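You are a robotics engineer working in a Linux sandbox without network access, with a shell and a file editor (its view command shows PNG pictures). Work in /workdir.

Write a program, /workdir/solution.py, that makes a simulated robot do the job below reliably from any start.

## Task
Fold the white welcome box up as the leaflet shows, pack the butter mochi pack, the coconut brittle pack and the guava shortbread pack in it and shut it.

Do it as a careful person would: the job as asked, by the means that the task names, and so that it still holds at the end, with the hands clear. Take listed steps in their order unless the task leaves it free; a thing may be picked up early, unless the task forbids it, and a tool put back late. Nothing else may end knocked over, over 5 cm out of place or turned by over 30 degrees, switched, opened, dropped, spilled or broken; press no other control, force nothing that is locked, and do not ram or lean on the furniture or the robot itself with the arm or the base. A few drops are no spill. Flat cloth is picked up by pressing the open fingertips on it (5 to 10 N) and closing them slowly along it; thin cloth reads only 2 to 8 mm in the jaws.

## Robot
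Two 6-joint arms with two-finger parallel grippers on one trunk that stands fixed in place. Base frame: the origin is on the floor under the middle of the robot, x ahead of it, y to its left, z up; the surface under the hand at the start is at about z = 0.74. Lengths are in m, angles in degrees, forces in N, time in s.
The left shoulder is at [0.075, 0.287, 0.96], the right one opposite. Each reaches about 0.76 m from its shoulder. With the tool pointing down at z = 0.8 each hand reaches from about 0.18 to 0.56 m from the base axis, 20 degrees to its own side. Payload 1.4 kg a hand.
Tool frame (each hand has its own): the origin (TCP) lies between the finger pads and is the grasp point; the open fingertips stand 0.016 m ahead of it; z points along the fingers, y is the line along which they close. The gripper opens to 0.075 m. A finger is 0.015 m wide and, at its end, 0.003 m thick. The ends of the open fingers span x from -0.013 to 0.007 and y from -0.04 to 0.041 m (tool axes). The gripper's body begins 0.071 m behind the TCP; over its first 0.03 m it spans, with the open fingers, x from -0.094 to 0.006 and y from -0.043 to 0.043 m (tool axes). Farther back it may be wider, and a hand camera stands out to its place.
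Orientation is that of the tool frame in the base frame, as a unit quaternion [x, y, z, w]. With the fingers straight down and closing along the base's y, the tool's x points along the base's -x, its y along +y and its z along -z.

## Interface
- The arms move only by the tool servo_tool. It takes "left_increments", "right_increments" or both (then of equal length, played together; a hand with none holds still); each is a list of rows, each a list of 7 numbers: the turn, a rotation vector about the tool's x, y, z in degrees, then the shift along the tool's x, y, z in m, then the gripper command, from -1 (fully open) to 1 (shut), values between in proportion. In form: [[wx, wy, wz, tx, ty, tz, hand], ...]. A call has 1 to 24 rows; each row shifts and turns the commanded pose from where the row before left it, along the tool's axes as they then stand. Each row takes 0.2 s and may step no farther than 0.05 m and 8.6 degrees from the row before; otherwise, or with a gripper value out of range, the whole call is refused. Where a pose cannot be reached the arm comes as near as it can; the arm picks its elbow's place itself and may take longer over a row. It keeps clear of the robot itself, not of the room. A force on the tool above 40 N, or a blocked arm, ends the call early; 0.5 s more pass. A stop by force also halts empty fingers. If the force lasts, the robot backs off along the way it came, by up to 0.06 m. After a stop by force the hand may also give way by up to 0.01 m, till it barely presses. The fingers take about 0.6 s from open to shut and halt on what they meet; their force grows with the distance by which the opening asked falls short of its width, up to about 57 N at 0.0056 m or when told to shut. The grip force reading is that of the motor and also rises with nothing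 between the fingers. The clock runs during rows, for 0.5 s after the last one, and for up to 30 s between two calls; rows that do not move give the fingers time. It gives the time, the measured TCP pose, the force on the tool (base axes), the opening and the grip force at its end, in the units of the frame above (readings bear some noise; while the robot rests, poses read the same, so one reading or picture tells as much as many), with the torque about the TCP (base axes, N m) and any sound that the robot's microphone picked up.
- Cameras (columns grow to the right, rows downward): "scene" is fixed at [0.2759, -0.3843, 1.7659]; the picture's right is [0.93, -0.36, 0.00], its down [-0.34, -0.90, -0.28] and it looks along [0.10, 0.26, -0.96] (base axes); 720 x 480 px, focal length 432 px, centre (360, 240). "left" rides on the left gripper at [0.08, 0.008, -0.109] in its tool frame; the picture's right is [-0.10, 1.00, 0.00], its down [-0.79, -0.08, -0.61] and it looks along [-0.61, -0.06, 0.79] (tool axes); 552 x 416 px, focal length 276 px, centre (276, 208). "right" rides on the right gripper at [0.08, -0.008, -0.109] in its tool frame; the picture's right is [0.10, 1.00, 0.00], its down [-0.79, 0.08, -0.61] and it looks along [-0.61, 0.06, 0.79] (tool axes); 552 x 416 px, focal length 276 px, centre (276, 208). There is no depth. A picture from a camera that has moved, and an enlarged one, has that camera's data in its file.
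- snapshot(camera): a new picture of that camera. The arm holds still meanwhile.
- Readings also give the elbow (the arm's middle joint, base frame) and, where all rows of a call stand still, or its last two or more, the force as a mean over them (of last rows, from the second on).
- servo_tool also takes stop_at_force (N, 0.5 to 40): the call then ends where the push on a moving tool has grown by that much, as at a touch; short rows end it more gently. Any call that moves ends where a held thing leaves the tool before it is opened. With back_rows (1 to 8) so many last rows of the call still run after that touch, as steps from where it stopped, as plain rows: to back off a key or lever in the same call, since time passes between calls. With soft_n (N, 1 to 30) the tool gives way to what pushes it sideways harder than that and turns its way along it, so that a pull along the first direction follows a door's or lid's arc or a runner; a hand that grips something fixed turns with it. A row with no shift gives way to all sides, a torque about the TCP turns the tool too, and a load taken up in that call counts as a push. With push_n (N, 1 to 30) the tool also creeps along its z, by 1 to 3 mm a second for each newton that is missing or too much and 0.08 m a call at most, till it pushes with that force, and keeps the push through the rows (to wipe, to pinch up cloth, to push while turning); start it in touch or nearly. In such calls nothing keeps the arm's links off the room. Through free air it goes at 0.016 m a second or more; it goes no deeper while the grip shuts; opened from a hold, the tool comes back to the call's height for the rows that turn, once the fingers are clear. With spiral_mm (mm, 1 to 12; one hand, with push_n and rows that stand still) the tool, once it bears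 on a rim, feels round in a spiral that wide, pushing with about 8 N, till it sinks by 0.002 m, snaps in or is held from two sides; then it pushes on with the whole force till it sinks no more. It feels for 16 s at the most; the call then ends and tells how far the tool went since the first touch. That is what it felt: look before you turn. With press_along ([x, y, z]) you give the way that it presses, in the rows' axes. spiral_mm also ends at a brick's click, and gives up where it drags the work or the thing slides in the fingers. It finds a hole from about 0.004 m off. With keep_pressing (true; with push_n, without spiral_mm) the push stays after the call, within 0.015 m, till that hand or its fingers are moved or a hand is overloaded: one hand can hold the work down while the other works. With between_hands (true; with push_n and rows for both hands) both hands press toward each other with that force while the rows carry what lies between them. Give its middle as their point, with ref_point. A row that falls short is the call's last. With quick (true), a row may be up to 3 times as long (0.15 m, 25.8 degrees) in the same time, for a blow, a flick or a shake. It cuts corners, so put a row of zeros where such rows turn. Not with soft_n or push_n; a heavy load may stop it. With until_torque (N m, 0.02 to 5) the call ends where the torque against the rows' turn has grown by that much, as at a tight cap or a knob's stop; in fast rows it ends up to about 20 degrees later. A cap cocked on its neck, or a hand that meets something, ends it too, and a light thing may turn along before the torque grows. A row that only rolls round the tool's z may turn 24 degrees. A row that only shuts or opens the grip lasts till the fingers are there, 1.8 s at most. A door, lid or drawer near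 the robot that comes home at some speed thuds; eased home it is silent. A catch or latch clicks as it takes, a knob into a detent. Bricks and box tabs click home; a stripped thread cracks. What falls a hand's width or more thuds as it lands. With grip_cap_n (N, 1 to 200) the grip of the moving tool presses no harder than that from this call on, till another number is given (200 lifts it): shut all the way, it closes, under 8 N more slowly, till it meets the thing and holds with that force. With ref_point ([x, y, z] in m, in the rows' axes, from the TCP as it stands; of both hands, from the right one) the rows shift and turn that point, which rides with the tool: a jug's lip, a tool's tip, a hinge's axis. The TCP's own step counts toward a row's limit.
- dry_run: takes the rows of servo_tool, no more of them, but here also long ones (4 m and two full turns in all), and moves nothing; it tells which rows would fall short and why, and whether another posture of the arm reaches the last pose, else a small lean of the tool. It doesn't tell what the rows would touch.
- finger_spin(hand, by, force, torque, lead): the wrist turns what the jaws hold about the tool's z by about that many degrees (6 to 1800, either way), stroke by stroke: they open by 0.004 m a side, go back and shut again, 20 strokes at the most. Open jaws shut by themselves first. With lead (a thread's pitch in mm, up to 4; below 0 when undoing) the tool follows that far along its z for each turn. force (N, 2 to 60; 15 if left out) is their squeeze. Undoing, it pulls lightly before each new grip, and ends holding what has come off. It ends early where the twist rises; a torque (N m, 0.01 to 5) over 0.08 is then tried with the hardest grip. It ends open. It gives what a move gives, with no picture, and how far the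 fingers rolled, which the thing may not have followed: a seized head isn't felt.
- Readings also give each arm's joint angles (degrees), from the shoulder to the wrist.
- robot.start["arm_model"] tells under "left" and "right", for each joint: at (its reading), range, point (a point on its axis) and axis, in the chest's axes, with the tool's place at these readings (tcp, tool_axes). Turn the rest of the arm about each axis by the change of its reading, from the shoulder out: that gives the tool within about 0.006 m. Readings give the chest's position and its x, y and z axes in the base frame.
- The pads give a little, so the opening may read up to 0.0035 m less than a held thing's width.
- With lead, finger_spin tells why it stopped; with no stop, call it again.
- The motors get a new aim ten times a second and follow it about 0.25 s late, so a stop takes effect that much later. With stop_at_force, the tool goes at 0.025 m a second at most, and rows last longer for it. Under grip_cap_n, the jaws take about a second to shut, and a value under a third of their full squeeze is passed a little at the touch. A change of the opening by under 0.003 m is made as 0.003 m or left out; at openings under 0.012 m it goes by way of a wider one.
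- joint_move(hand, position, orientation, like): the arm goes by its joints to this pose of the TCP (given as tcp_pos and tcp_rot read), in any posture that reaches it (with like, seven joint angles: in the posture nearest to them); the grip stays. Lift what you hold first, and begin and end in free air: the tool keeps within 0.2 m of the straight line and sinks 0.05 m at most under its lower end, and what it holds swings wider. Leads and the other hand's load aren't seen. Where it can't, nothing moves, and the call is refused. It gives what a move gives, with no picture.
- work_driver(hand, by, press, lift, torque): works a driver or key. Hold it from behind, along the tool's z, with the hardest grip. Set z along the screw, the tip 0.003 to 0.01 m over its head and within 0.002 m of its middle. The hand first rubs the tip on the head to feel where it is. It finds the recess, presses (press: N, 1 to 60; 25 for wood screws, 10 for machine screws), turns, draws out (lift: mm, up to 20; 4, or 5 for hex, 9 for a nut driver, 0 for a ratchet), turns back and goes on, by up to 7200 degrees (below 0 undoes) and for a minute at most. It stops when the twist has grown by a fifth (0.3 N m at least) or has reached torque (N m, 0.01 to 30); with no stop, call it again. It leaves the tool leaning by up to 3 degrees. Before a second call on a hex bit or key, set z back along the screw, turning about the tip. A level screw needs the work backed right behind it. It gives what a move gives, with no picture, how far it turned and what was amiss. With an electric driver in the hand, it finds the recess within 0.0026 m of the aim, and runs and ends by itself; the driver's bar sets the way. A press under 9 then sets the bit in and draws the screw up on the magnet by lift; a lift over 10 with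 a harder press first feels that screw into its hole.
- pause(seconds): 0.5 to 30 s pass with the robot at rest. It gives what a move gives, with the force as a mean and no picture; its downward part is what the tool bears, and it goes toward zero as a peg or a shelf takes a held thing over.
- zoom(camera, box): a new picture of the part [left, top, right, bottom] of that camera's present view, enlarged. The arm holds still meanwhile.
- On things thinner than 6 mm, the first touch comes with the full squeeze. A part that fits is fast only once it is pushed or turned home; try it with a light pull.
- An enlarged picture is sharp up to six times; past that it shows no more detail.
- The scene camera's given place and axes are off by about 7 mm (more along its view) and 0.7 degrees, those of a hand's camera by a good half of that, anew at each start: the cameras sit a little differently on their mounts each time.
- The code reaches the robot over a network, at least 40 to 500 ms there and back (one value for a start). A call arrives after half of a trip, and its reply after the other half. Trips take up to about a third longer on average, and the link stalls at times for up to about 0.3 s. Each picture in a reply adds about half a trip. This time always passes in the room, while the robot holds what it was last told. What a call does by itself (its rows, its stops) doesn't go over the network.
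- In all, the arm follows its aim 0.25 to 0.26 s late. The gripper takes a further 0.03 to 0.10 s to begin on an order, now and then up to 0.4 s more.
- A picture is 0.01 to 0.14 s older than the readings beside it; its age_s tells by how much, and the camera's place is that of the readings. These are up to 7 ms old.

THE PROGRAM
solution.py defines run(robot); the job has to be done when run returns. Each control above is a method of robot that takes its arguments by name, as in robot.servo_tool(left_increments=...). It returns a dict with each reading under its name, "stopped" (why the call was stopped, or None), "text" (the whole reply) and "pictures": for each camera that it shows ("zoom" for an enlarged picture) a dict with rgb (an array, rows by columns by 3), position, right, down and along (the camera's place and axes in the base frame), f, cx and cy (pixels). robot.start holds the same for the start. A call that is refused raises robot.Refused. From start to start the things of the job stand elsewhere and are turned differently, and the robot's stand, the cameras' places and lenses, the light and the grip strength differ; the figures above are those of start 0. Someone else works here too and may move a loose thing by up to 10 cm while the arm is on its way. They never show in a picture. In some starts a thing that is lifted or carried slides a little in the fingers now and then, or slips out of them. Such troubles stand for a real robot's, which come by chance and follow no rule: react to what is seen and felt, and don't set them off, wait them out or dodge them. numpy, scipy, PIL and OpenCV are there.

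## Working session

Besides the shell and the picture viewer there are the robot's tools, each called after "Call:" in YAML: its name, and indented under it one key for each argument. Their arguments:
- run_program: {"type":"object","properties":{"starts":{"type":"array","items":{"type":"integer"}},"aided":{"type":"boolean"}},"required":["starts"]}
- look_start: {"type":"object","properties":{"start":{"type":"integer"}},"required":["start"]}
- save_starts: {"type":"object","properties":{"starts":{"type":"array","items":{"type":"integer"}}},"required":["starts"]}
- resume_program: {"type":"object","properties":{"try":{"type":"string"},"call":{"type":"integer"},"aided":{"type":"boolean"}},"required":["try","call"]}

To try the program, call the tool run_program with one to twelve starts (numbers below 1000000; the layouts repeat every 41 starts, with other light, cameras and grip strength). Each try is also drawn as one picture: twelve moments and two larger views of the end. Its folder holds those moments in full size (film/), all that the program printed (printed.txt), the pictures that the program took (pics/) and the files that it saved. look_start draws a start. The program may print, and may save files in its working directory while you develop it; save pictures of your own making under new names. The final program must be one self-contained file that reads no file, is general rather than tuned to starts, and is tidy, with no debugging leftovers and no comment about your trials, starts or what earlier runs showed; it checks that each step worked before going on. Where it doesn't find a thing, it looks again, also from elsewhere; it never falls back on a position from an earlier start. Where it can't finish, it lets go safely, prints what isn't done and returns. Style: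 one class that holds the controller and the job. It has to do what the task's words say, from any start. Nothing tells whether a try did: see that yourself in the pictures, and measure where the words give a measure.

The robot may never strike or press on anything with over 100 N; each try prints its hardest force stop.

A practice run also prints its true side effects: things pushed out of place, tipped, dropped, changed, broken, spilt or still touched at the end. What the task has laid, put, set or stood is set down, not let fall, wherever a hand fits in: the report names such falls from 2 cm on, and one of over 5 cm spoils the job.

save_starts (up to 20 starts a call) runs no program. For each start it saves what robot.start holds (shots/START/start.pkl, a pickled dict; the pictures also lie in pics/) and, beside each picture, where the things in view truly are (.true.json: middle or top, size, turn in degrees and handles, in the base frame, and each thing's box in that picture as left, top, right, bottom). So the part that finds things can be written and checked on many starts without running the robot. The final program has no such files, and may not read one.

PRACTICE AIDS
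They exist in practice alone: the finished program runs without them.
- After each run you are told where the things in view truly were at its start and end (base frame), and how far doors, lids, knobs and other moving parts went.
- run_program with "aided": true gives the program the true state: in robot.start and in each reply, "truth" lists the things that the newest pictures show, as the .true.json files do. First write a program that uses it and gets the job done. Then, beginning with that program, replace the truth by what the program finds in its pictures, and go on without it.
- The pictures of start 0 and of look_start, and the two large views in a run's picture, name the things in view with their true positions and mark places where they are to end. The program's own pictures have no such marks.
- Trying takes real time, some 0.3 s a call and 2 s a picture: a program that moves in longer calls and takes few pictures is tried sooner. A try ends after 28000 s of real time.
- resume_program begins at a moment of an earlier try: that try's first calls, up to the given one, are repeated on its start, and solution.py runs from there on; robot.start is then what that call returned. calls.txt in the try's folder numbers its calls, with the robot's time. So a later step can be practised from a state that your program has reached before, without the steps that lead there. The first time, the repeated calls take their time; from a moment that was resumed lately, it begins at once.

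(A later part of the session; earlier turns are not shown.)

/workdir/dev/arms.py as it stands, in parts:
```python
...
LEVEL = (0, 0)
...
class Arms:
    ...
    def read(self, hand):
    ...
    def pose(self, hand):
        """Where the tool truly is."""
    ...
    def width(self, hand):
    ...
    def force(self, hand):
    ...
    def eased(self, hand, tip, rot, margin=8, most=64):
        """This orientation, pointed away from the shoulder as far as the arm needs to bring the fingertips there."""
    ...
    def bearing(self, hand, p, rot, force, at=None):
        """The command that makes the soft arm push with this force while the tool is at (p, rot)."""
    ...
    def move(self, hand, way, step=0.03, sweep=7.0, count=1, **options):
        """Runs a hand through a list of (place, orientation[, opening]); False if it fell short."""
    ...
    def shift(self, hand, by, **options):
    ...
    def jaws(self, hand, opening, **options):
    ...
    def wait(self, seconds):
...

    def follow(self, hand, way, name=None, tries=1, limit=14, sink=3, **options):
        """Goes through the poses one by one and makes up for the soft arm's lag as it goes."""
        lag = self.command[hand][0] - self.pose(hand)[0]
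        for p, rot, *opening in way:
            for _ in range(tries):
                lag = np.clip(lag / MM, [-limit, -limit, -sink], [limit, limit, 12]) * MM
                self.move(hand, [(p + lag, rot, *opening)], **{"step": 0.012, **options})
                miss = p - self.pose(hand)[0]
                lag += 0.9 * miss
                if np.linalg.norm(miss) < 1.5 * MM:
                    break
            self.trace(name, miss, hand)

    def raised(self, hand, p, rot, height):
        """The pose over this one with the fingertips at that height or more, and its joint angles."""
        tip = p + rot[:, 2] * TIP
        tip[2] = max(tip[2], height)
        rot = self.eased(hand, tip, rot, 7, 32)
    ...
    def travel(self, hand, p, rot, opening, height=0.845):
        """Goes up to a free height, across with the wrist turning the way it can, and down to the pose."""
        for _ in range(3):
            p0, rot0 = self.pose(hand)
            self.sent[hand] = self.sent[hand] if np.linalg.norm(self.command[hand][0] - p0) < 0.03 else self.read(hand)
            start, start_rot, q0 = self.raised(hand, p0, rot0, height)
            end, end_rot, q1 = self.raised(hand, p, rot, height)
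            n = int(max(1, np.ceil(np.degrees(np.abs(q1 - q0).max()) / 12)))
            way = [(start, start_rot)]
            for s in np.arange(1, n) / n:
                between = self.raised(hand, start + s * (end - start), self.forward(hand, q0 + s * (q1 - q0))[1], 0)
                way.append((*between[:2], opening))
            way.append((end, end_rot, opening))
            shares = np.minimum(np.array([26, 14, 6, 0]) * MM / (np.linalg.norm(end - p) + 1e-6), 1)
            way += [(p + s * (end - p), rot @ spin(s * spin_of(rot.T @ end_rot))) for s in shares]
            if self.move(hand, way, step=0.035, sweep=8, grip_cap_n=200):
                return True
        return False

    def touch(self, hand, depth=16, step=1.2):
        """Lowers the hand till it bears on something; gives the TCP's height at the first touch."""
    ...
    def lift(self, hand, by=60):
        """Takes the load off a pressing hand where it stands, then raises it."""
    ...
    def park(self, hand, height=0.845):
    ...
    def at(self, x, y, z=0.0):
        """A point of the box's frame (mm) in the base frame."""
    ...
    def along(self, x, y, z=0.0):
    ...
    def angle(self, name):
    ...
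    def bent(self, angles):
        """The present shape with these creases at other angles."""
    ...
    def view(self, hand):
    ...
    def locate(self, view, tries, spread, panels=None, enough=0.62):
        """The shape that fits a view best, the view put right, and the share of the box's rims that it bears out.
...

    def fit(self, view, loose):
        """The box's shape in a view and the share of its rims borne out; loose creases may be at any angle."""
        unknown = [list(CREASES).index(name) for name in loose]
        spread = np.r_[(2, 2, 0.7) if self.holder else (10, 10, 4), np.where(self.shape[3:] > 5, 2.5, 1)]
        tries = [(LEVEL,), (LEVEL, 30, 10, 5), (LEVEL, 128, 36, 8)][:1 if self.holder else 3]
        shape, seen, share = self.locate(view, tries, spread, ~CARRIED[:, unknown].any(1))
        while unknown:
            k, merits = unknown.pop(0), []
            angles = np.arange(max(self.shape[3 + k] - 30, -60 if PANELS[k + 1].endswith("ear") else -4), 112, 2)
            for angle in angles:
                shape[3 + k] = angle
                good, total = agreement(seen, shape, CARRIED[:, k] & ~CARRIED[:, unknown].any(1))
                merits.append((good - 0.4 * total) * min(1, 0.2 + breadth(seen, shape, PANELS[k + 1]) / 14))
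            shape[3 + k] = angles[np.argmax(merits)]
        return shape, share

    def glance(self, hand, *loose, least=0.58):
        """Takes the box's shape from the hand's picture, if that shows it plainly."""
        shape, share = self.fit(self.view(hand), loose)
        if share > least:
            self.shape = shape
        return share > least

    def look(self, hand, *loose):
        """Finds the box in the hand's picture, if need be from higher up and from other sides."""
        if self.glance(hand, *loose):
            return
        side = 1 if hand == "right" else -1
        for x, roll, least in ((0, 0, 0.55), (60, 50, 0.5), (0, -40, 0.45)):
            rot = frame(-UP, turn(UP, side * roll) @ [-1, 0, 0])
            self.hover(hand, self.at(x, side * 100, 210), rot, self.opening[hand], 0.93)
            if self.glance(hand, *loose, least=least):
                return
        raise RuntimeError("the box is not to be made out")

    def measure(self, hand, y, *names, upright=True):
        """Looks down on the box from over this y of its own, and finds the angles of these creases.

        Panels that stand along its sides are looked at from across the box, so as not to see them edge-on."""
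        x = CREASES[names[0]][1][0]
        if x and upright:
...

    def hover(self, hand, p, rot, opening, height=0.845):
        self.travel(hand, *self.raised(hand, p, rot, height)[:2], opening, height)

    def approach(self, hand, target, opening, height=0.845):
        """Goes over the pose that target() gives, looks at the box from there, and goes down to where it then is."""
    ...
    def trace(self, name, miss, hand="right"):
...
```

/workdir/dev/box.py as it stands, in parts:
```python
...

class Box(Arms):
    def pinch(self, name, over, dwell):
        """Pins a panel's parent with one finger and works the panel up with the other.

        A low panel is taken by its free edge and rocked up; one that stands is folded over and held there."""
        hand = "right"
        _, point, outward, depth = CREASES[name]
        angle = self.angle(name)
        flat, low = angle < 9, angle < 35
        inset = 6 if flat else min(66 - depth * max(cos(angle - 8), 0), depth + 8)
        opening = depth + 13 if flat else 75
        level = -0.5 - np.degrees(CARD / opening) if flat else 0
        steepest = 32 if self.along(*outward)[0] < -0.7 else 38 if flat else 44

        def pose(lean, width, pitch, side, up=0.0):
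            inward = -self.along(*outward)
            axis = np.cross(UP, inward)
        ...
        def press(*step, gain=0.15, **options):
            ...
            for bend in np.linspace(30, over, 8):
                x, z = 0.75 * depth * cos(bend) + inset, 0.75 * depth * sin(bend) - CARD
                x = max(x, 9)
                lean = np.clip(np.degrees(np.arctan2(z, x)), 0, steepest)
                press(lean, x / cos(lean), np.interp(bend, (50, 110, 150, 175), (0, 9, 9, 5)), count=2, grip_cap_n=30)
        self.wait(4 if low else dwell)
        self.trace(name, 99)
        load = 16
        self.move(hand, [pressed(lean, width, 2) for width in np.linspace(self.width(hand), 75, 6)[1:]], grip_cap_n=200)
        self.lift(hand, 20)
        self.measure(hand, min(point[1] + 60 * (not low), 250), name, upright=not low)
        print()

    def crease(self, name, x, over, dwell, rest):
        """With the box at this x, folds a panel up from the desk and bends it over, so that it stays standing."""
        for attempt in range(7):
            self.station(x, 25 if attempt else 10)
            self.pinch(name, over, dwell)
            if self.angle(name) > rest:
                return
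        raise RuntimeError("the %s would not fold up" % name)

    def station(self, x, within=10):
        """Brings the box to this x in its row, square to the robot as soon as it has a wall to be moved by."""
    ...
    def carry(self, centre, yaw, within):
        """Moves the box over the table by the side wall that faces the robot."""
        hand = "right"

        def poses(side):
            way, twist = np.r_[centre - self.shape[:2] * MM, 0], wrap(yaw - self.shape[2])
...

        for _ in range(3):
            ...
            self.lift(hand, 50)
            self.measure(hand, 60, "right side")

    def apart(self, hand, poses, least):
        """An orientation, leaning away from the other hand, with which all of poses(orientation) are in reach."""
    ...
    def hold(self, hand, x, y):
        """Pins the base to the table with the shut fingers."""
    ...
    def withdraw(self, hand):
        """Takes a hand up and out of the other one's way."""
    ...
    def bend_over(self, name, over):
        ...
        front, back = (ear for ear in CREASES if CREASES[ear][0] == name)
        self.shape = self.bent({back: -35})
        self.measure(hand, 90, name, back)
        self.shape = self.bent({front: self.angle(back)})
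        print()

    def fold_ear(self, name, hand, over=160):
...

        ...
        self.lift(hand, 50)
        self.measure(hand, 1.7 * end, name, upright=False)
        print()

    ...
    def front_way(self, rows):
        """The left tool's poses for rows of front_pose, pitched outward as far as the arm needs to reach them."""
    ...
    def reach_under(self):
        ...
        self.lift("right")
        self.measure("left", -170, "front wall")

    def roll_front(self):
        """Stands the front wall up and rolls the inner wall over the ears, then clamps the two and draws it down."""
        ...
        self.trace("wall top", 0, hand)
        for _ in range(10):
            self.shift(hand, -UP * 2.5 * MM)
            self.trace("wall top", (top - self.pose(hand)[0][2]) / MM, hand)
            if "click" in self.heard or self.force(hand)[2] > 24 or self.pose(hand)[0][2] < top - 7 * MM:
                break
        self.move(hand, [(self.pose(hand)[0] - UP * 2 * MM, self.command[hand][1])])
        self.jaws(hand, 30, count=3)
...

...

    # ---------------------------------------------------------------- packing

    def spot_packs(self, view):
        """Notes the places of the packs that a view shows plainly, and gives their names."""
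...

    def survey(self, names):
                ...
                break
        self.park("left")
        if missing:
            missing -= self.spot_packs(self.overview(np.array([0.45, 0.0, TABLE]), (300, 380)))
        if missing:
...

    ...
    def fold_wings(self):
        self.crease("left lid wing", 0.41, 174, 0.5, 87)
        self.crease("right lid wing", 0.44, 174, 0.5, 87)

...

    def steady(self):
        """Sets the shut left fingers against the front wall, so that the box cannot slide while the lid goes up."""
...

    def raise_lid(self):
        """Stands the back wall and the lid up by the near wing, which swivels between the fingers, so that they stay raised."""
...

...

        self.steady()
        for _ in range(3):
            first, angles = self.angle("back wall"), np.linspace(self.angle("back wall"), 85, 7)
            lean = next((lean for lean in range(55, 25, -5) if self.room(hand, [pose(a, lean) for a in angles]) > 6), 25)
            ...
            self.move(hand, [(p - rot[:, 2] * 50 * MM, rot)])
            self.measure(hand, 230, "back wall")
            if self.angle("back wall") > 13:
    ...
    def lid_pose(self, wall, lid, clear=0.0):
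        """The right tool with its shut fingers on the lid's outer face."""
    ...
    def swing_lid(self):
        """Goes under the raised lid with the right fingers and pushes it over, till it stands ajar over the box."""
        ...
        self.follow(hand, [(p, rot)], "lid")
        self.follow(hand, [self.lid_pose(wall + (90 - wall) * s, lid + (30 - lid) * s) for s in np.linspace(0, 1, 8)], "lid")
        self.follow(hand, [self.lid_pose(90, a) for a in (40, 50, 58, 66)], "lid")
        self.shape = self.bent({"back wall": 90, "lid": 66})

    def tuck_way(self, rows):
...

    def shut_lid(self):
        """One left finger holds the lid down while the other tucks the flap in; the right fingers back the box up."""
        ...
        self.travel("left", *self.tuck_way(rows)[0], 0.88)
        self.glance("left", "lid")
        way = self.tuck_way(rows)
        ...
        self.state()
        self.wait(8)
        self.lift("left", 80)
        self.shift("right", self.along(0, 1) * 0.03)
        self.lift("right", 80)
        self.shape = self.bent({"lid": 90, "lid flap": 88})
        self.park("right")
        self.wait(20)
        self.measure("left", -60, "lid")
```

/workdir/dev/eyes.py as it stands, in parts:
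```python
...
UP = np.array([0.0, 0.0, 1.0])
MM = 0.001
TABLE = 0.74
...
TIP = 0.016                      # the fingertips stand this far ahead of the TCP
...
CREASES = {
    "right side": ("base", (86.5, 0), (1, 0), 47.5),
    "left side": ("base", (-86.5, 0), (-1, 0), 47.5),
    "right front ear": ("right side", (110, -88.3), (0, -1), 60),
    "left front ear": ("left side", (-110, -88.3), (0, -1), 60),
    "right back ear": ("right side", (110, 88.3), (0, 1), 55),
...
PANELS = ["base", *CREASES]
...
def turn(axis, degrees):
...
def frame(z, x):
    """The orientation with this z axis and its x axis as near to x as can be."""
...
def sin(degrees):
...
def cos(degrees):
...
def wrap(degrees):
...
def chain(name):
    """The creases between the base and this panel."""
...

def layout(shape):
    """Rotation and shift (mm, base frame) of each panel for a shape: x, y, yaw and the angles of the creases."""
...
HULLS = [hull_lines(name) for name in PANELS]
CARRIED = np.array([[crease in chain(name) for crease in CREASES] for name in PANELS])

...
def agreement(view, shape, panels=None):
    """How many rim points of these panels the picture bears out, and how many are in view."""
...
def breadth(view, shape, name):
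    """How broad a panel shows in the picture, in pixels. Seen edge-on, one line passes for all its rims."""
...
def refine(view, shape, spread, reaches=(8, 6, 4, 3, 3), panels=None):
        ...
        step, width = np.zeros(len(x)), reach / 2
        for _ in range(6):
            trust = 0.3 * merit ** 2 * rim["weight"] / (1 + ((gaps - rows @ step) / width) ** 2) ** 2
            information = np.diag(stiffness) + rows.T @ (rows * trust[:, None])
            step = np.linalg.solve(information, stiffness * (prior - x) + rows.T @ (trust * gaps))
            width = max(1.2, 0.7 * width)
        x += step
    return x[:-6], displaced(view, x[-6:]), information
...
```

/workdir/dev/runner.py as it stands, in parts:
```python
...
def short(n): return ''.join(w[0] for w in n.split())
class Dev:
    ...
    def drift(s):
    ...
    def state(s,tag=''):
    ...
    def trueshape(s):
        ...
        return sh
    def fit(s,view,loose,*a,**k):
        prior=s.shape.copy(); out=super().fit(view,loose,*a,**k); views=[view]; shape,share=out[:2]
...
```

View /workdir/pics/t.png

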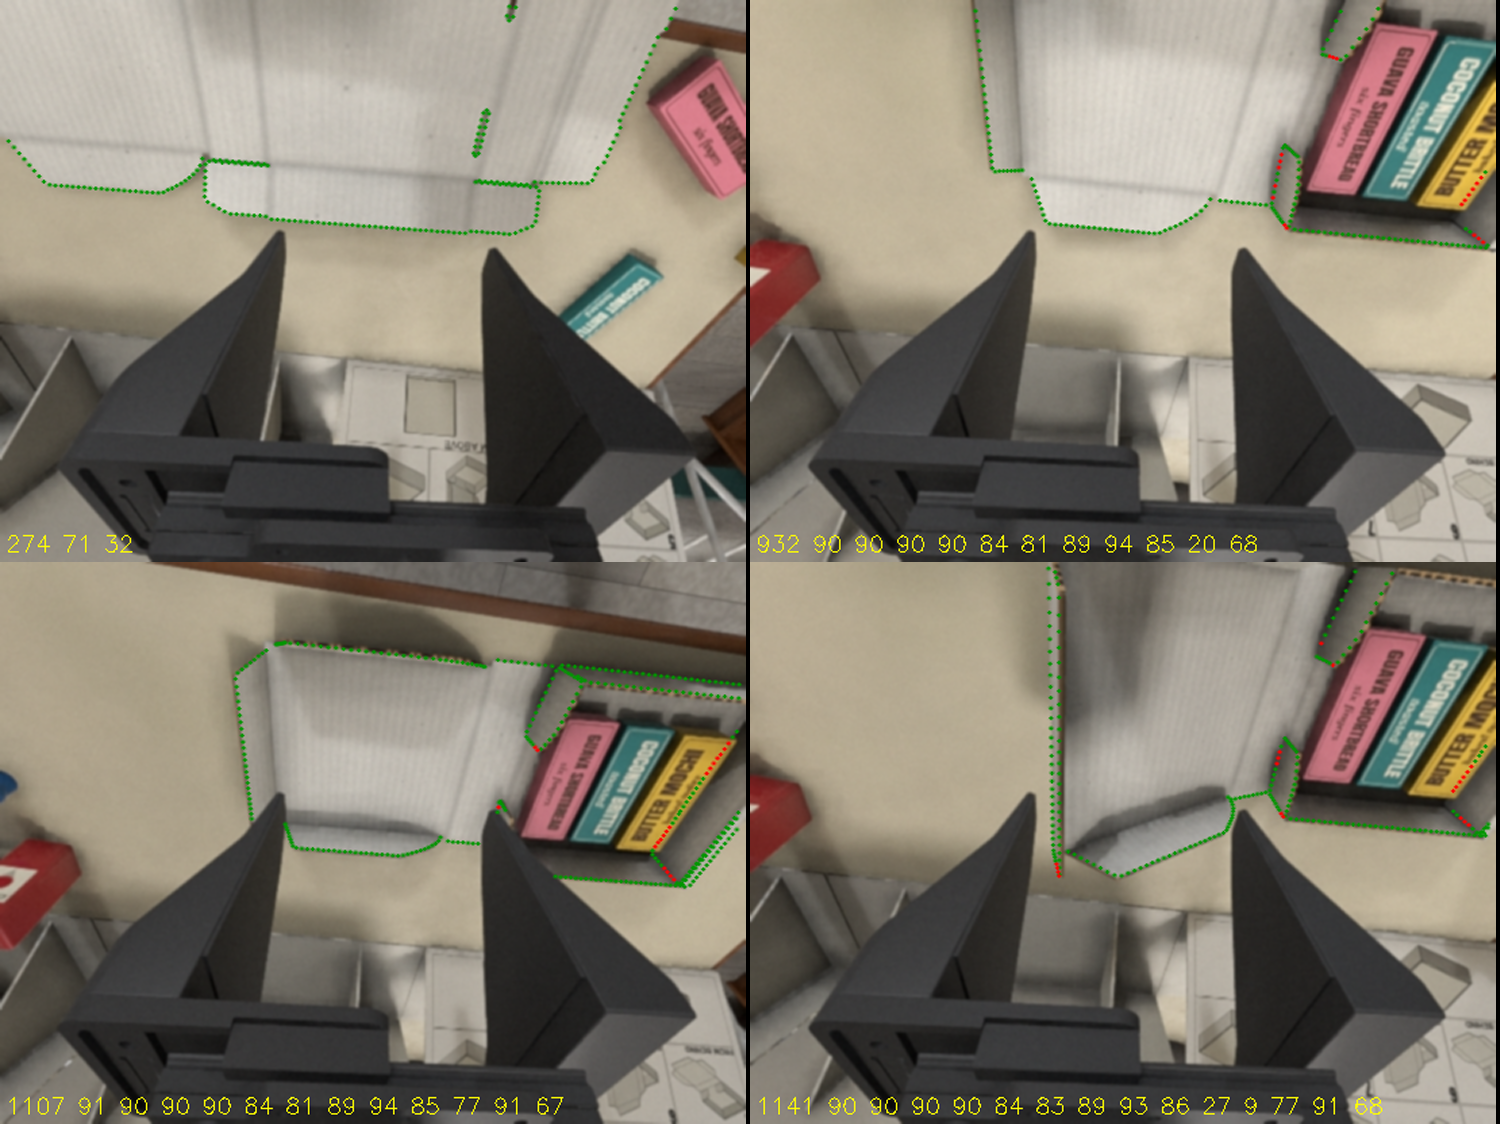

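```bash
cd /workdir/dev; cp arms.py arms_v4.py; cp box.py box_v3.py; python - <<'E'
import re
s=open('arms.py').read()
a=s.index("    def fit(self, view, loose):"); b=s.index("    def hover(self")
s=s[:a]+'''    def fit(self, view, loose):
        """The box's shape in a view, the view put right and the share of rims borne out, leaving out loose creases."""
        spread = np.r_[(2, 2, 0.7) if self.holder else (10, 10, 4), np.where(self.shape[3:] > 5, 2.5, 1)]
        tries = [(LEVEL,), (LEVEL, 30, 10, 5), (LEVEL, 128, 36, 8)][:1 if self.holder else 3]
        return self.locate(view, tries, spread, ~carried(loose))

    def glance(self, hand, *loose, least=0.58):
        """Takes the box's shape from the hand's picture if that shows it plainly, and gives the picture."""
        shape, seen, share = self.fit(self.view(hand), loose)
        if share > least:
            self.shape = shape
            return seen

    def look(self, hand, *loose):
        """Finds the box in the hand's picture, if need be from higher up and from other sides."""
        seen, side = self.glance(hand, *loose), 1 if hand == "right" else -1
        for x, roll, least in ((0, 0, 0.55), (60, 50, 0.5), (0, -40, 0.45)):
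            if not seen:
                rot = frame(-UP, turn(UP, side * roll) @ [-1, 0, 0])
                self.hover(hand, self.at(x, side * 100, 210), rot, self.opening[hand], 0.93)
                seen = self.glance(hand, *loose, least=least)
        if not seen:
            raise RuntimeError("the box is not to be made out")
        return seen

    def measure(self, hand, spots, ranges):
        """Looks down from over these spots (x, y, roll) and finds the angles of creases, each within its range.

        One view alone is misled by a panel that it sees square on or edge-on."""
        sights, index = [], [2 + PANELS.index(name) for name in ranges]
        for x, y, roll in spots:
            self.hover(hand, self.at(x, y, 215), frame(-UP, self.along(cos(roll), sin(roll))), 75)
            sights.append((self.look(hand, *ranges), self.shape.copy()))

        def merit(angles):
            merits = []
            for seen, shape in sights:
                shape[index] = angles
                good, total = agreement(seen, shape, carried(ranges))
                merits.append((good - 0.4 * total) * min(1, 0.2 + max(breadth(seen, shape, name) for name in ranges) / 14))
            return sum(merits)

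        self.shape[index] = max(itertools.product(*(range(*limits) for limits in ranges.values())), key=merit)

'''+s[b:]
s=s.replace('''    def follow(self, hand, way, name=None, tries=1, limit=14, sink=3, **options):
        """Goes through the poses one by one and makes up for the soft arm's lag as it goes."""''','''    def follow(self, hand, way, name=None, tries=1, limit=14, sink=3, most=np.inf, **options):
        """Goes through the poses one by one and makes up for the soft arm's lag; False if it is borne up too hard."""''')
s=s.replace('''            self.trace(name, miss, hand)

''','''            self.trace(name, miss, hand)
            if self.force(hand)[2] > most:
                return False
        return True

''')
open('arms.py','w').write(s)

s=open('eyes.py').read()
s=s.replace('''def layout(shape):''','''def carried(creases):
    """Which of the panels turn with these creases."""
    return np.array([any(crease in chain(name) for crease in creases) for name in PANELS])


def layout(shape):''')
s=s.replace('''CARRIED = np.array([[crease in chain(name) for crease in CREASES] for name in PANELS])''','''CARRIED = np.array([carried([crease]) for crease in CREASES]).T''')
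open('eyes.py','w').write(s)

s=open('box.py').read()
s=s.replace("flat, low = angle < 9, angle < 35","flat, low = angle < 9, angle < 45")
s=s.replace('''            for _ in range(6):
                before = self.width(hand)
                press(level, before - 2, 0, 8, count=2, grip_cap_n=14)
                if before - self.width(hand) < 1:
                    break
''','''            stalls = 0
            for _ in range(8):
                before = self.width(hand)
                press(level + 0.8 * stalls, before - 2, 0, 8, count=2, grip_cap_n=14)
                stalls += before - self.width(hand) < 1
                if stalls > flat:
                    break
''')
s=s.replace('''for width in np.linspace(self.width(hand), 75, 6)[1:]], grip_cap_n=200)
        self.lift(hand, 20)
        self.measure(hand, min(point[1] + 60 * (not low), 250), name, upright=not low)
''','''for width in np.linspace(self.width(hand), 75, 11)[1:]], grip_cap_n=200)
        self.lift(hand, 20)
        self.measure(hand, vantages(name), {name: (max(int(angle) - 12, -2), 116, 2)})
''')
s=s.replace("for attempt in range(7):","for attempt in range(10):")
s=s.replace('''self.measure(hand, 60, "right side")''','''self.measure(hand, vantages("right side")[1:], {"right side": (50, 104, 2)})''')
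s=s.replace('''        self.shape = self.bent({back: -35})
        self.measure(hand, 90, name, back)
''','''        self.measure(hand, vantages(name), {name: (64, 108, 2), back: (-60, 10, 4)})
''')
s=s.replace('''self.measure(hand, 1.7 * end, name, upright=False)''','''self.measure(hand, [(np.clip(side, -20, 65), 1.7 * end, 0)], {name: (-60, 112, 2)})''')
s=s.replace('''self.measure("left", -170, "front wall")''','''self.measure("left", [(0, -170, 0)], {"front wall": (0, 70, 2)})''')
s=s.replace('''class Box(Arms):
''','''def vantages(name):
    """Two spots from which a crease's angle shows well: over it, and well inside it."""
    _, (_, y), (across, along), _ = CREASES[name]
    if across:
        return [(across * x, min(y + 85, 250), 90) for x in (95, -38)]
    return [(0, y - along * inside, 0) for inside in (15, 130)]


class Box(Arms):
''')
a=s.index("    def roll_front(self):"); b=s.index("    # ---------------------------------------------------------------- packing")
s=s[:a]+'''    def roll(self, rows):
        """Takes the inner wall over the ears along these rows, clamps it to the front wall and draws it down."""
        hand = "left"
        rows = rows + [(21, 34, 17, 45), (18, 23, 10, 37), (16, 13, 4, 32), (15, 6, 2, 30), (15, 18, 2, 30)]
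        self.withdraw(hand)
        self.hold("right", 0, 45)
        self.hover(hand, *self.front_way(rows)[0])
        self.glance(hand, "front wall")
        *way, high = self.front_way(rows)
        self.approach(hand, lambda: way[0], way[0][2])
        self.follow(hand, way[1:-5], "wall top")
        self.follow(hand, way[-5:], "wall top", limit=0)
        self.jaws(hand, 4, count=7)
        self.trace("wall top", 0, hand)
        for opening in (8.2, 7.2, 8.2):
            if "click" not in self.heard:
                self.jaws(hand, 16, count=3)
                self.trace("wall top", 100, hand)
                self.move(hand, [(*high[:2], 16), (*high[:2], 4), (*high[:2], opening)], count=4)
                self.trace("wall top", 101, hand)
                top = self.pose(hand)[0][2]
                while "click" not in self.heard and self.force(hand)[2] < 26 and self.command[hand][0][2] > top - 25 * MM:
                    self.shift(hand, -UP * 2.5 * MM)
                    self.trace("wall top", (top - self.pose(hand)[0][2]) / MM, hand)
                self.move(hand, [(self.pose(hand)[0] - UP * 2 * MM, high[1])])
        self.jaws(hand, 30, count=3)
        self.lift(hand)
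        self.withdraw(hand)
        self.lift("right")
        self.shape = self.bent({"front wall": 90, "wall top": 85, "inner wall": 92, "right side": 90, "left side": 90,
                                "right front ear": 90, "left front ear": 90})

    def seat(self):
        """Presses the wall top down, so that the tabs go right home."""
        hand = "right"
        rot = turn(self.along(1, 0), -7) @ frame(-UP, self.along(0, 1))
        self.approach(hand, lambda: (self.at(0, -84.5, 57) - rot[:, 2] * TIP, rot), 0)
        self.touch(hand)
        p = self.pose(hand)[0]
        for load in (14, 22):
            self.move(hand, [self.bearing(hand, p, rot, -load * UP)], count=2)
            self.trace("wall top", load)
        self.lift(hand)

    def roll_front(self):
        """Stands the front wall up and rolls the inner wall over till its tabs click; again if it springs back."""
        angle, self.heard = self.angle("front wall"), ""
        rows = [(-104 * cos(angle) - 14, 100 * sin(angle) - 10, 42, 0), (-58, 60, 38, 0), (-41, 72, 31, 20),
                (-21, 79, 28, 50), (-1, 80, 28, 58), (17, 76, 28, 58), (30, 66, 28, 58), (30, 54, 26, 56), (24, 44, 23, 52)]
        for _ in range(4):
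            if self.angle("wall top") > 30:
                rows = [(-12, 76, 30, 75), (10, 76, 30, 75), (35, 72, 30, 70), (46, 64, 30, 58), (38, 52, 26, 50), (27, 42, 21, 46)]
            self.roll(rows)
            self.seat()
            if "click" in self.heard:
                self.shape = self.bent({"wall top": 93, "inner wall": 86})
                return
            self.shape = self.bent({"front wall": 50, "wall top": 54, "inner wall": 57})
        raise RuntimeError("the front wall's tabs did not click home")

'''+s[b:]
s=s.replace('''self.crease("left lid wing", 0.41, 174, 0.5, 87)
        self.crease("right lid wing", 0.44, 174, 0.5, 87)''','''self.crease("left lid wing", 0.41, 174, 3, 89)
        self.crease("right lid wing", 0.44, 174, 3, 89)''')
s=s.replace('''self.measure(hand, 230, "back wall")''','''self.measure_lid()''')
s=s.replace('''    def steady(self):''','''    def measure_lid(self):
        self.measure("right", [(60, 60, 0), (60, 240, 0)], {"back wall": (0, 96, 5), "lid": (0, 100, 2)})

    def steady(self):''')
s=s.replace('''        self.wait(20)
        self.measure("left", -60, "lid")''','''        self.park("left")
        self.wait(10)
        self.measure_lid()''')
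open('box.py','w').write(s)

s=open('runner.py').read()
a=s.index("    def fit(s,view,loose"); b=s.index("    def spot_packs")
s=s[:a]+'''    def fit(s,view,loose):
        prior=s.shape.copy(); out=super().fit(view,loose); shape,_,share=out
        if 'box' not in s.robot.truth: true=None; print('  look %.2f'%share,shape.round(),end=';')
        else:
            if s.peek or loose: s.robot.snapshot(camera='scene')
            true=s.trueshape(); d=shape-true; d[2]=wrap(d[2]); print(s.drift(),end='')
            print(' L%s%.0f(%.0f,%.0f,%.0f)'%(view.get('hand','s')[0],100*share,*d[:3]),*['%s=%.0f%+.0f'%(short(n),true[3+k],d[3+k]) for k,n in enumerate(CREASES) if abs(d[3+k])>7 and n not in loose],end=';')
        pickle.dump(dict(views=[{k:v for k,v in view.items() if k not in('light','blue','blind','rgb')}],prior=prior,loose=loose,true=true,found=shape.copy()),open('look%04d.pkl'%s.robot.n,'wb'))
        return out
    peek=False
    def measure(s,hand,spots,ranges):
        super().measure(hand,spots,ranges)
        print(' M',*['%s=%.0f%+.0f'%(short(n),s.true(n),s.angle(n)-s.true(n)) for n in ranges],end=';')
'''+s[b:]
open('runner.py','w').write(s)
E
cat stub_main.py; cat t_dry.py fake.py; grep -n "raise_lid\|def lid_pose" box.py
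```

```text
import sys; sys.path.insert(0,'/workdir/dev')
from box import *; from runner import *
class J(Dev,Box):
    def steps(s): return [s.find_blank,s.calibrate,s.fold_sides,s.square_sides,s.fold_ears,s.reach_under,s.roll_front,s.seat,s.pack,s.fold_flap,s.fold_wings,s.raise_lid,s.swing_lid,s.shut_lid]
def run(robot):
    j=drive(J,robot)
from fake import *
import sys,time
class B(Box):
    def seat(s): s.heard='click'; super().seat()
    def transfer(s,name,*plan): print(name[0],plan[0],plan[1],plan[2].round(),plan[3].round(),end=' | '); super().transfer(name,*plan)
import builtins,box; box.print=lambda *a:None
for n in map(int,sys.argv[1:]):
    j=dry(B,n); print('==',n,j.shape[:3]); t=time.time()
    for f in (j.fold_sides,j.square_sides,j.fold_ears,j.reach_under,j.roll_front,j.seat,j.pack,j.fold_flap,j.fold_wings,j.raise_lid,j.swing_lid,j.shut_lid):
        try: f()
        except RuntimeError as e: print('FAIL',e)
        print(f.__name__,j.robot.n,'%.0fs'%(time.time()-t),end='; ')
    print()
"""Kinematic stand-in: checks rows and joint limits only."""
from box import *
from dbg import shot
import traceback
class Fake:
    class Refused(Exception): pass
    def __init__(s,n):
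        s.start,s.T=shot(n); s.kin=Arms(s); s.r={k:v for k,v in s.start.items() if k!='pictures'}; s.r.update(stopped=None,text='')
        s.kin.reading=s.r; s.kin.depth=9; s.kin.flaws={h:np.zeros(18) for h in HANDS}; s.cmd={h:s.kin.read(h) for h in HANDS}; s.n=0; s.rows=0; s.floor=0.7425; s.least=42; s.path=[]
    def servo_tool(s,**kw):
        s.n+=1; s.r=dict(s.r,text='')
        for h in HANDS:
            rows=kw.get(h+'_increments')
            if not rows: continue
            assert len(rows)<=24; p,rot=s.cmd[h]; q=np.radians(np.array(s.r[h+'_joint angles'])[JOINTS]); s.rows+=len(rows)
            for i,row in enumerate(rows):
                assert np.linalg.norm(row[:3])<=8.6 and np.linalg.norm(row[3:6])<=0.05 and abs(row[6])<=1,row
                p=p+rot@row[3:6]; rot=rot@spin(row[:3]); q,m=s.kin.inverse(h,p,rot,q); s.path.append((h,p,rot,q))
                if m<1.0:
                    print('!!',h,'call',s.n,'row',i,'of',len(rows),'margin %.1f'%m,np.degrees(q).round(),p.round(3),[f.name for f in traceback.extract_stack()[-7:-2]][::-1])
                    if m<-20: raise RuntimeError('far out of reach')
                    if m<-3: s.r['text']=h+' hand out of reach'; p,rot=s.kin.forward(h,q)[:2]; break
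            s.cmd[h]=p,rot; ja=np.zeros(7); ja[JOINTS]=np.degrees(q); tip=(p+rot[:,2]*TIP)[2]
            s.r.update({h+'_tcp_pos':p,h+'_tcp_rot':Rotation.from_matrix(rot).as_quat(),h+'_joint angles':ja,h+'_force':[0,0,min(26,max(0,(s.floor-tip)*4000))],h+'_grip_width':max((1-row[6])*0.0375,min(s.least*MM,s.r[h+'_grip_width']))})
        return s.r
    def pause(s,seconds): return s.r
class Dry:
    def note(s,*w): pass
    def state(s,*w): pass
    def error(s,hand,q,flaws=None): return np.zeros(3),np.eye(3)
    def view(s,hand): pass
    at_ear=False
    def fold_ear(s,*a): s.at_ear=True; super().fold_ear(*a); s.at_ear=False
    def spot_packs(s,view):
        for k in PACKS:
            t=s.robot.T[k]; s.places.setdefault(k,np.r_[np.array(t["centre"][:2])/MM,t["yaw"]+90])
        return set(PACKS)
    def fit(s,views,loose,*a,**k):
        for n in loose:
            a=s.angle(n); s.shape=s.bent({n:(92 if s.at_ear else -30) if "ear" in n else 35 if n=="front wall" else 19 if n=="back wall" else a if n=="lid" else 80 if 40<a<50 else 20 if a<9 else 45 if a<30 else 92})
        return s.shape,1
    def touch(s,hand,**k): return s.pose(hand)[0][2]-4*MM
def dry(cls,n):
    j=type('D',(Dry,cls),{})(Fake(n)); T=j.robot.T['box']; j.shape[:3]=*np.array(T['centre'][:2])/MM,T['yaw']%360
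    j.depth=max(j.depth,j.shape[0]*MM+0.12)
    for h in HANDS: j.park(h)
    return j
595:    def raise_lid(self):
622:    def lid_pose(self, wall, lid, clear=0.0):
```

```bash
cd /workdir/dev; python - <<'E'
s=open('arms.py').read()
s=s.replace("def measure(self, hand, spots, ranges):","def measure(self, hand, spots, ranges, height=215):")
s=s.replace("self.hover(hand, self.at(x, y, 215), frame(-UP, self.along(cos(roll), sin(roll))), 75)",
            "self.hover(hand, self.at(x, y, height), frame(-UP, self.along(cos(roll), sin(roll))), 75,\n                       TABLE + (105 if height < 250 else 250) * MM)")
open('arms.py','w').write(s)
s=open('runner.py').read()
s=s.replace("def measure(s,hand,spots,ranges):\n        super().measure(hand,spots,ranges)","def measure(s,hand,spots,ranges,*a):\n        super().measure(hand,spots,ranges,*a)")
open('runner.py','w').write(s)

s=open('box.py').read()
s=s.replace('''        self.measure("right", [(60, 60, 0), (60, 240, 0)], {"back wall": (0, 96, 5), "lid": (0, 100, 2)})
''','''        """Gives the sum of the back wall's and the lid's angles: 180 when the box is shut."""
        self.measure("right", [(50, 30, 0), (50, 190, 0)], {"back wall": (0, 96, 5), "lid": (0, 100, 2)}, 290)
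        return self.angle("back wall") + self.angle("lid")
''')
s=s.replace('''        self.steady()
        for _ in range(3):
            first, angles''','''        for _ in range(3):
            first, angles''')
s=s.replace('''            self.measure_lid()
            if self.angle("back wall") > 13:
                return''','''            if self.measure_lid() > 18:
                return''')
s=s.replace('''        self.follow(hand, [self.lid_pose(wall + (90 - wall) * s, lid + (30 - lid) * s) for s in np.linspace(0, 1, 8)], "lid")
        self.follow(hand, [self.lid_pose(90, a) for a in (40, 50, 58, 66)], "lid")
        self.shape = self.bent({"back wall": 90, "lid": 66})
''','''        way = [self.lid_pose(*angles) for angles in np.linspace((wall, lid), (90, max(lid, 30)), 8)]
        way += [self.lid_pose(90, angle) for angle in (40, 50, 58, 66) if angle > lid]
        self.shape = self.bent({"back wall": 90, "lid": 66})
        return self.follow(hand, way, "lid", most=18)
''')
s=s.replace("    def shut_lid(self):","    def tuck(self):")
s=s.replace('''self.glance("left", "lid")''','''self.glance("left", "back wall")''')
a=s.index('''        self.wait(8)
        self.lift("left", 80)''')
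s=s[:a]+'''        self.wait(8)

    def press_lid(self):
        """Presses a lid that stands a little ajar right down."""
        rot = self.eased("left", self.at(0, -60, 55), frame(-UP, self.along(1, 0)))
        self.approach("left", lambda: (self.at(0, -60, 100) - rot[:, 2] * TIP, rot), 0, 0.89)
        self.follow("left", [(self.at(0, -60, z) - rot[:, 2] * TIP, rot) for z in (85, 70, 60, 54, 50, 47)], "lid", most=16)
        self.wait(8)

    def shut(self):
        """Raises the lid, swings it over and tucks it in, till it stays shut with the hands clear."""
        total = 0
        self.station(0.43, 25)
        for _ in range(5):
            if total > 155:
                self.press_lid()
            else:
                self.steady()
                if total < 18:
                    self.raise_lid()
                if self.swing_lid():
                    self.tuck()
            for hand, side in (("left", -1), ("right", 1)):
                p, rot = self.pose(hand)
                self.move(hand, [(p + UP * 6 * MM, rot), (p + self.along(0, side, 2) * 0.1, rot)], count=3)
                self.park(hand, 0.88)
            self.shape = self.bent({"back wall": 90, "lid": 90, "lid flap": 88})
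            self.wait(10)
            total = self.measure_lid()
            self.state()
            if total > 173:
                return
            self.shape = self.bent({"lid flap": 70})
        raise RuntimeError("the lid would not stay shut")
'''
open('box.py','w').write(s)

s=open('fake.py').read()
a=s.index("    def fit(s,views"); b=s.index("    def touch(s")
s=s[:a]+'''    def fit(s,view,loose): return s.shape,{1:1},1
    def measure(s,hand,spots,ranges,*a):
        import arms; arms.agreement=lambda *a:(0,0); arms.breadth=lambda *a:0; old=s.shape.copy(); super().measure(hand,spots,{k:(0,1) for k in ranges},*a); s.shape=old
        for n in ranges:
            a=s.angle(n); s.shape=s.bent({n:(92 if s.at_ear else -30) if "ear" in n else 35 if n=="front wall" else (25 if a<5 else 55 if not s.again else 90) if n=="back wall" else (8 if a<5 else 44 if not s.again else [70,90][s.again-1]) if n=="lid" else 80 if 40<a<50 else 20 if a<9 else 45 if a<30 else 92})
        if "lid" in ranges and old[2+PANELS.index("lid")]>80: s.again+=1
    again=0
'''+s[b:]
open('fake.py','w').write(s)
s=open('t_dry.py').read()
s=s.replace("    def seat(s): s.heard='click'; super().seat()","    seats=0\n    def seat(s): s.heard='click'*s.seats; s.seats+=1; super().seat()").replace("j.roll_front,j.seat,","j.roll_front,").replace("j.raise_lid,j.swing_lid,j.shut_lid","j.shut")
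open('t_dry.py','w').write(s)
s=open('stub_main.py').read()
s=s.replace("s.roll_front,s.seat,","s.roll_front,").replace("s.raise_lid,s.swing_lid,s.shut_lid","s.shut")
open('stub_main.py','w').write(s)
E
cp stub_main.py ../solution.py; (timeout 280 python t_dry.py 6 | cut -c1-200 | head -20) & (timeout 280 python t_dry.py 0 | cut -c1-200 | head -20); wait
```

```text
== 6 [ 404. -141.  162.]
fold_sides 132 2s; square_sides 204 2s; fold_ears 284 3s; reach_under 305 3s; roll_front 456 4s; b right [0, 0, 0] [291. 138. -79.] [ 433. -106. -180.] | c left [0, 0, 0] [516. 181. 101.] [430.   9. 1
shut 929 18s; 
== 0 [ 503. -211.  170.]
fold_sides 214 3s; square_sides 274 3s; fold_ears 354 5s; reach_under 375 5s; roll_front 526 7s; b left [12, 0, 0] [438. 161. 180.] [380. -85. 180.] | b right [0, 0, 0] [380. -85. 180.] [ 433. -186.  
!! left call 991 row 4 of 6 margin -4.3 [39. 76. 10. 88. 90. 39.] [ 0.4 -0.   0.9] ['travel', 'approach', 'press_lid', 'shut', '<module>']
!! left call 992 row 0 of 7 margin -374.0 [ 39. 118.   2.  88.  89.  38.] [ 0.4 -0.   0.9] ['travel', 'approach', 'press_lid', 'shut', '<module>']
FAIL far out of reach
shut 992 18s; 
```

```bash
cd /workdir/dev; python - <<'E'
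s=open('box.py').read()
a=s.index('''        rot = self.eased("left", self.at(0, -60, 55)'''); b=s.index("    def shut(self):")
s=s[:a]+'''        def way(rot):
            return [(self.at(0, -60, z) - rot[:, 2] * TIP, rot) for z in (100, 85, 70, 60, 54, 50, 47)]

        rot = self.apart("left", way, 5)
        self.approach("left", lambda: way(rot)[0], 0, 0.87)
        self.follow("left", way(rot)[1:], "lid", most=16)
        self.wait(8)

'''+s[b:]
s=s.replace('''                while "click" not in self.heard and self.force(hand)[2] < 26 and self.command[hand][0][2] > top - 25 * MM:
                    self.shift(hand, -UP * 2.5 * MM)
                    self.trace("wall top", (top - self.pose(hand)[0][2]) / MM, hand)
''','''                for _ in range(10):
                    if "click" in self.heard or self.force(hand)[2] > 26:
                        break
                    self.shift(hand, -UP * 2.5 * MM)
                    self.trace("wall top", (top - self.pose(hand)[0][2]) / MM, hand)
''')
open('box.py','w').write(s)
E
(timeout 280 python t_dry.py 0 | cut -c1-150 | head -20) & (timeout 280 python t_dry.py 18 | cut -c1-150 | head -20); wait
```

```text
== 0 [ 503. -211.  170.]
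fold_sides 214 3s; square_sides 274 4s; fold_ears 354 5s; reach_under 375 5s; roll_front 532 7s; b left [12, 0, 0] [438. 161. 180.] [380. -85. 180.] |
shut 1013 18s; 
== 18 [ 485. -260.  156.]
fold_sides 202 2s; square_sides 274 3s; fold_ears 353 4s; reach_under 374 5s; roll_front 531 6s; b right [20, 0, 0] [436.  80. 174.] [ 433. -225.  180
shut 999 24s; 
```

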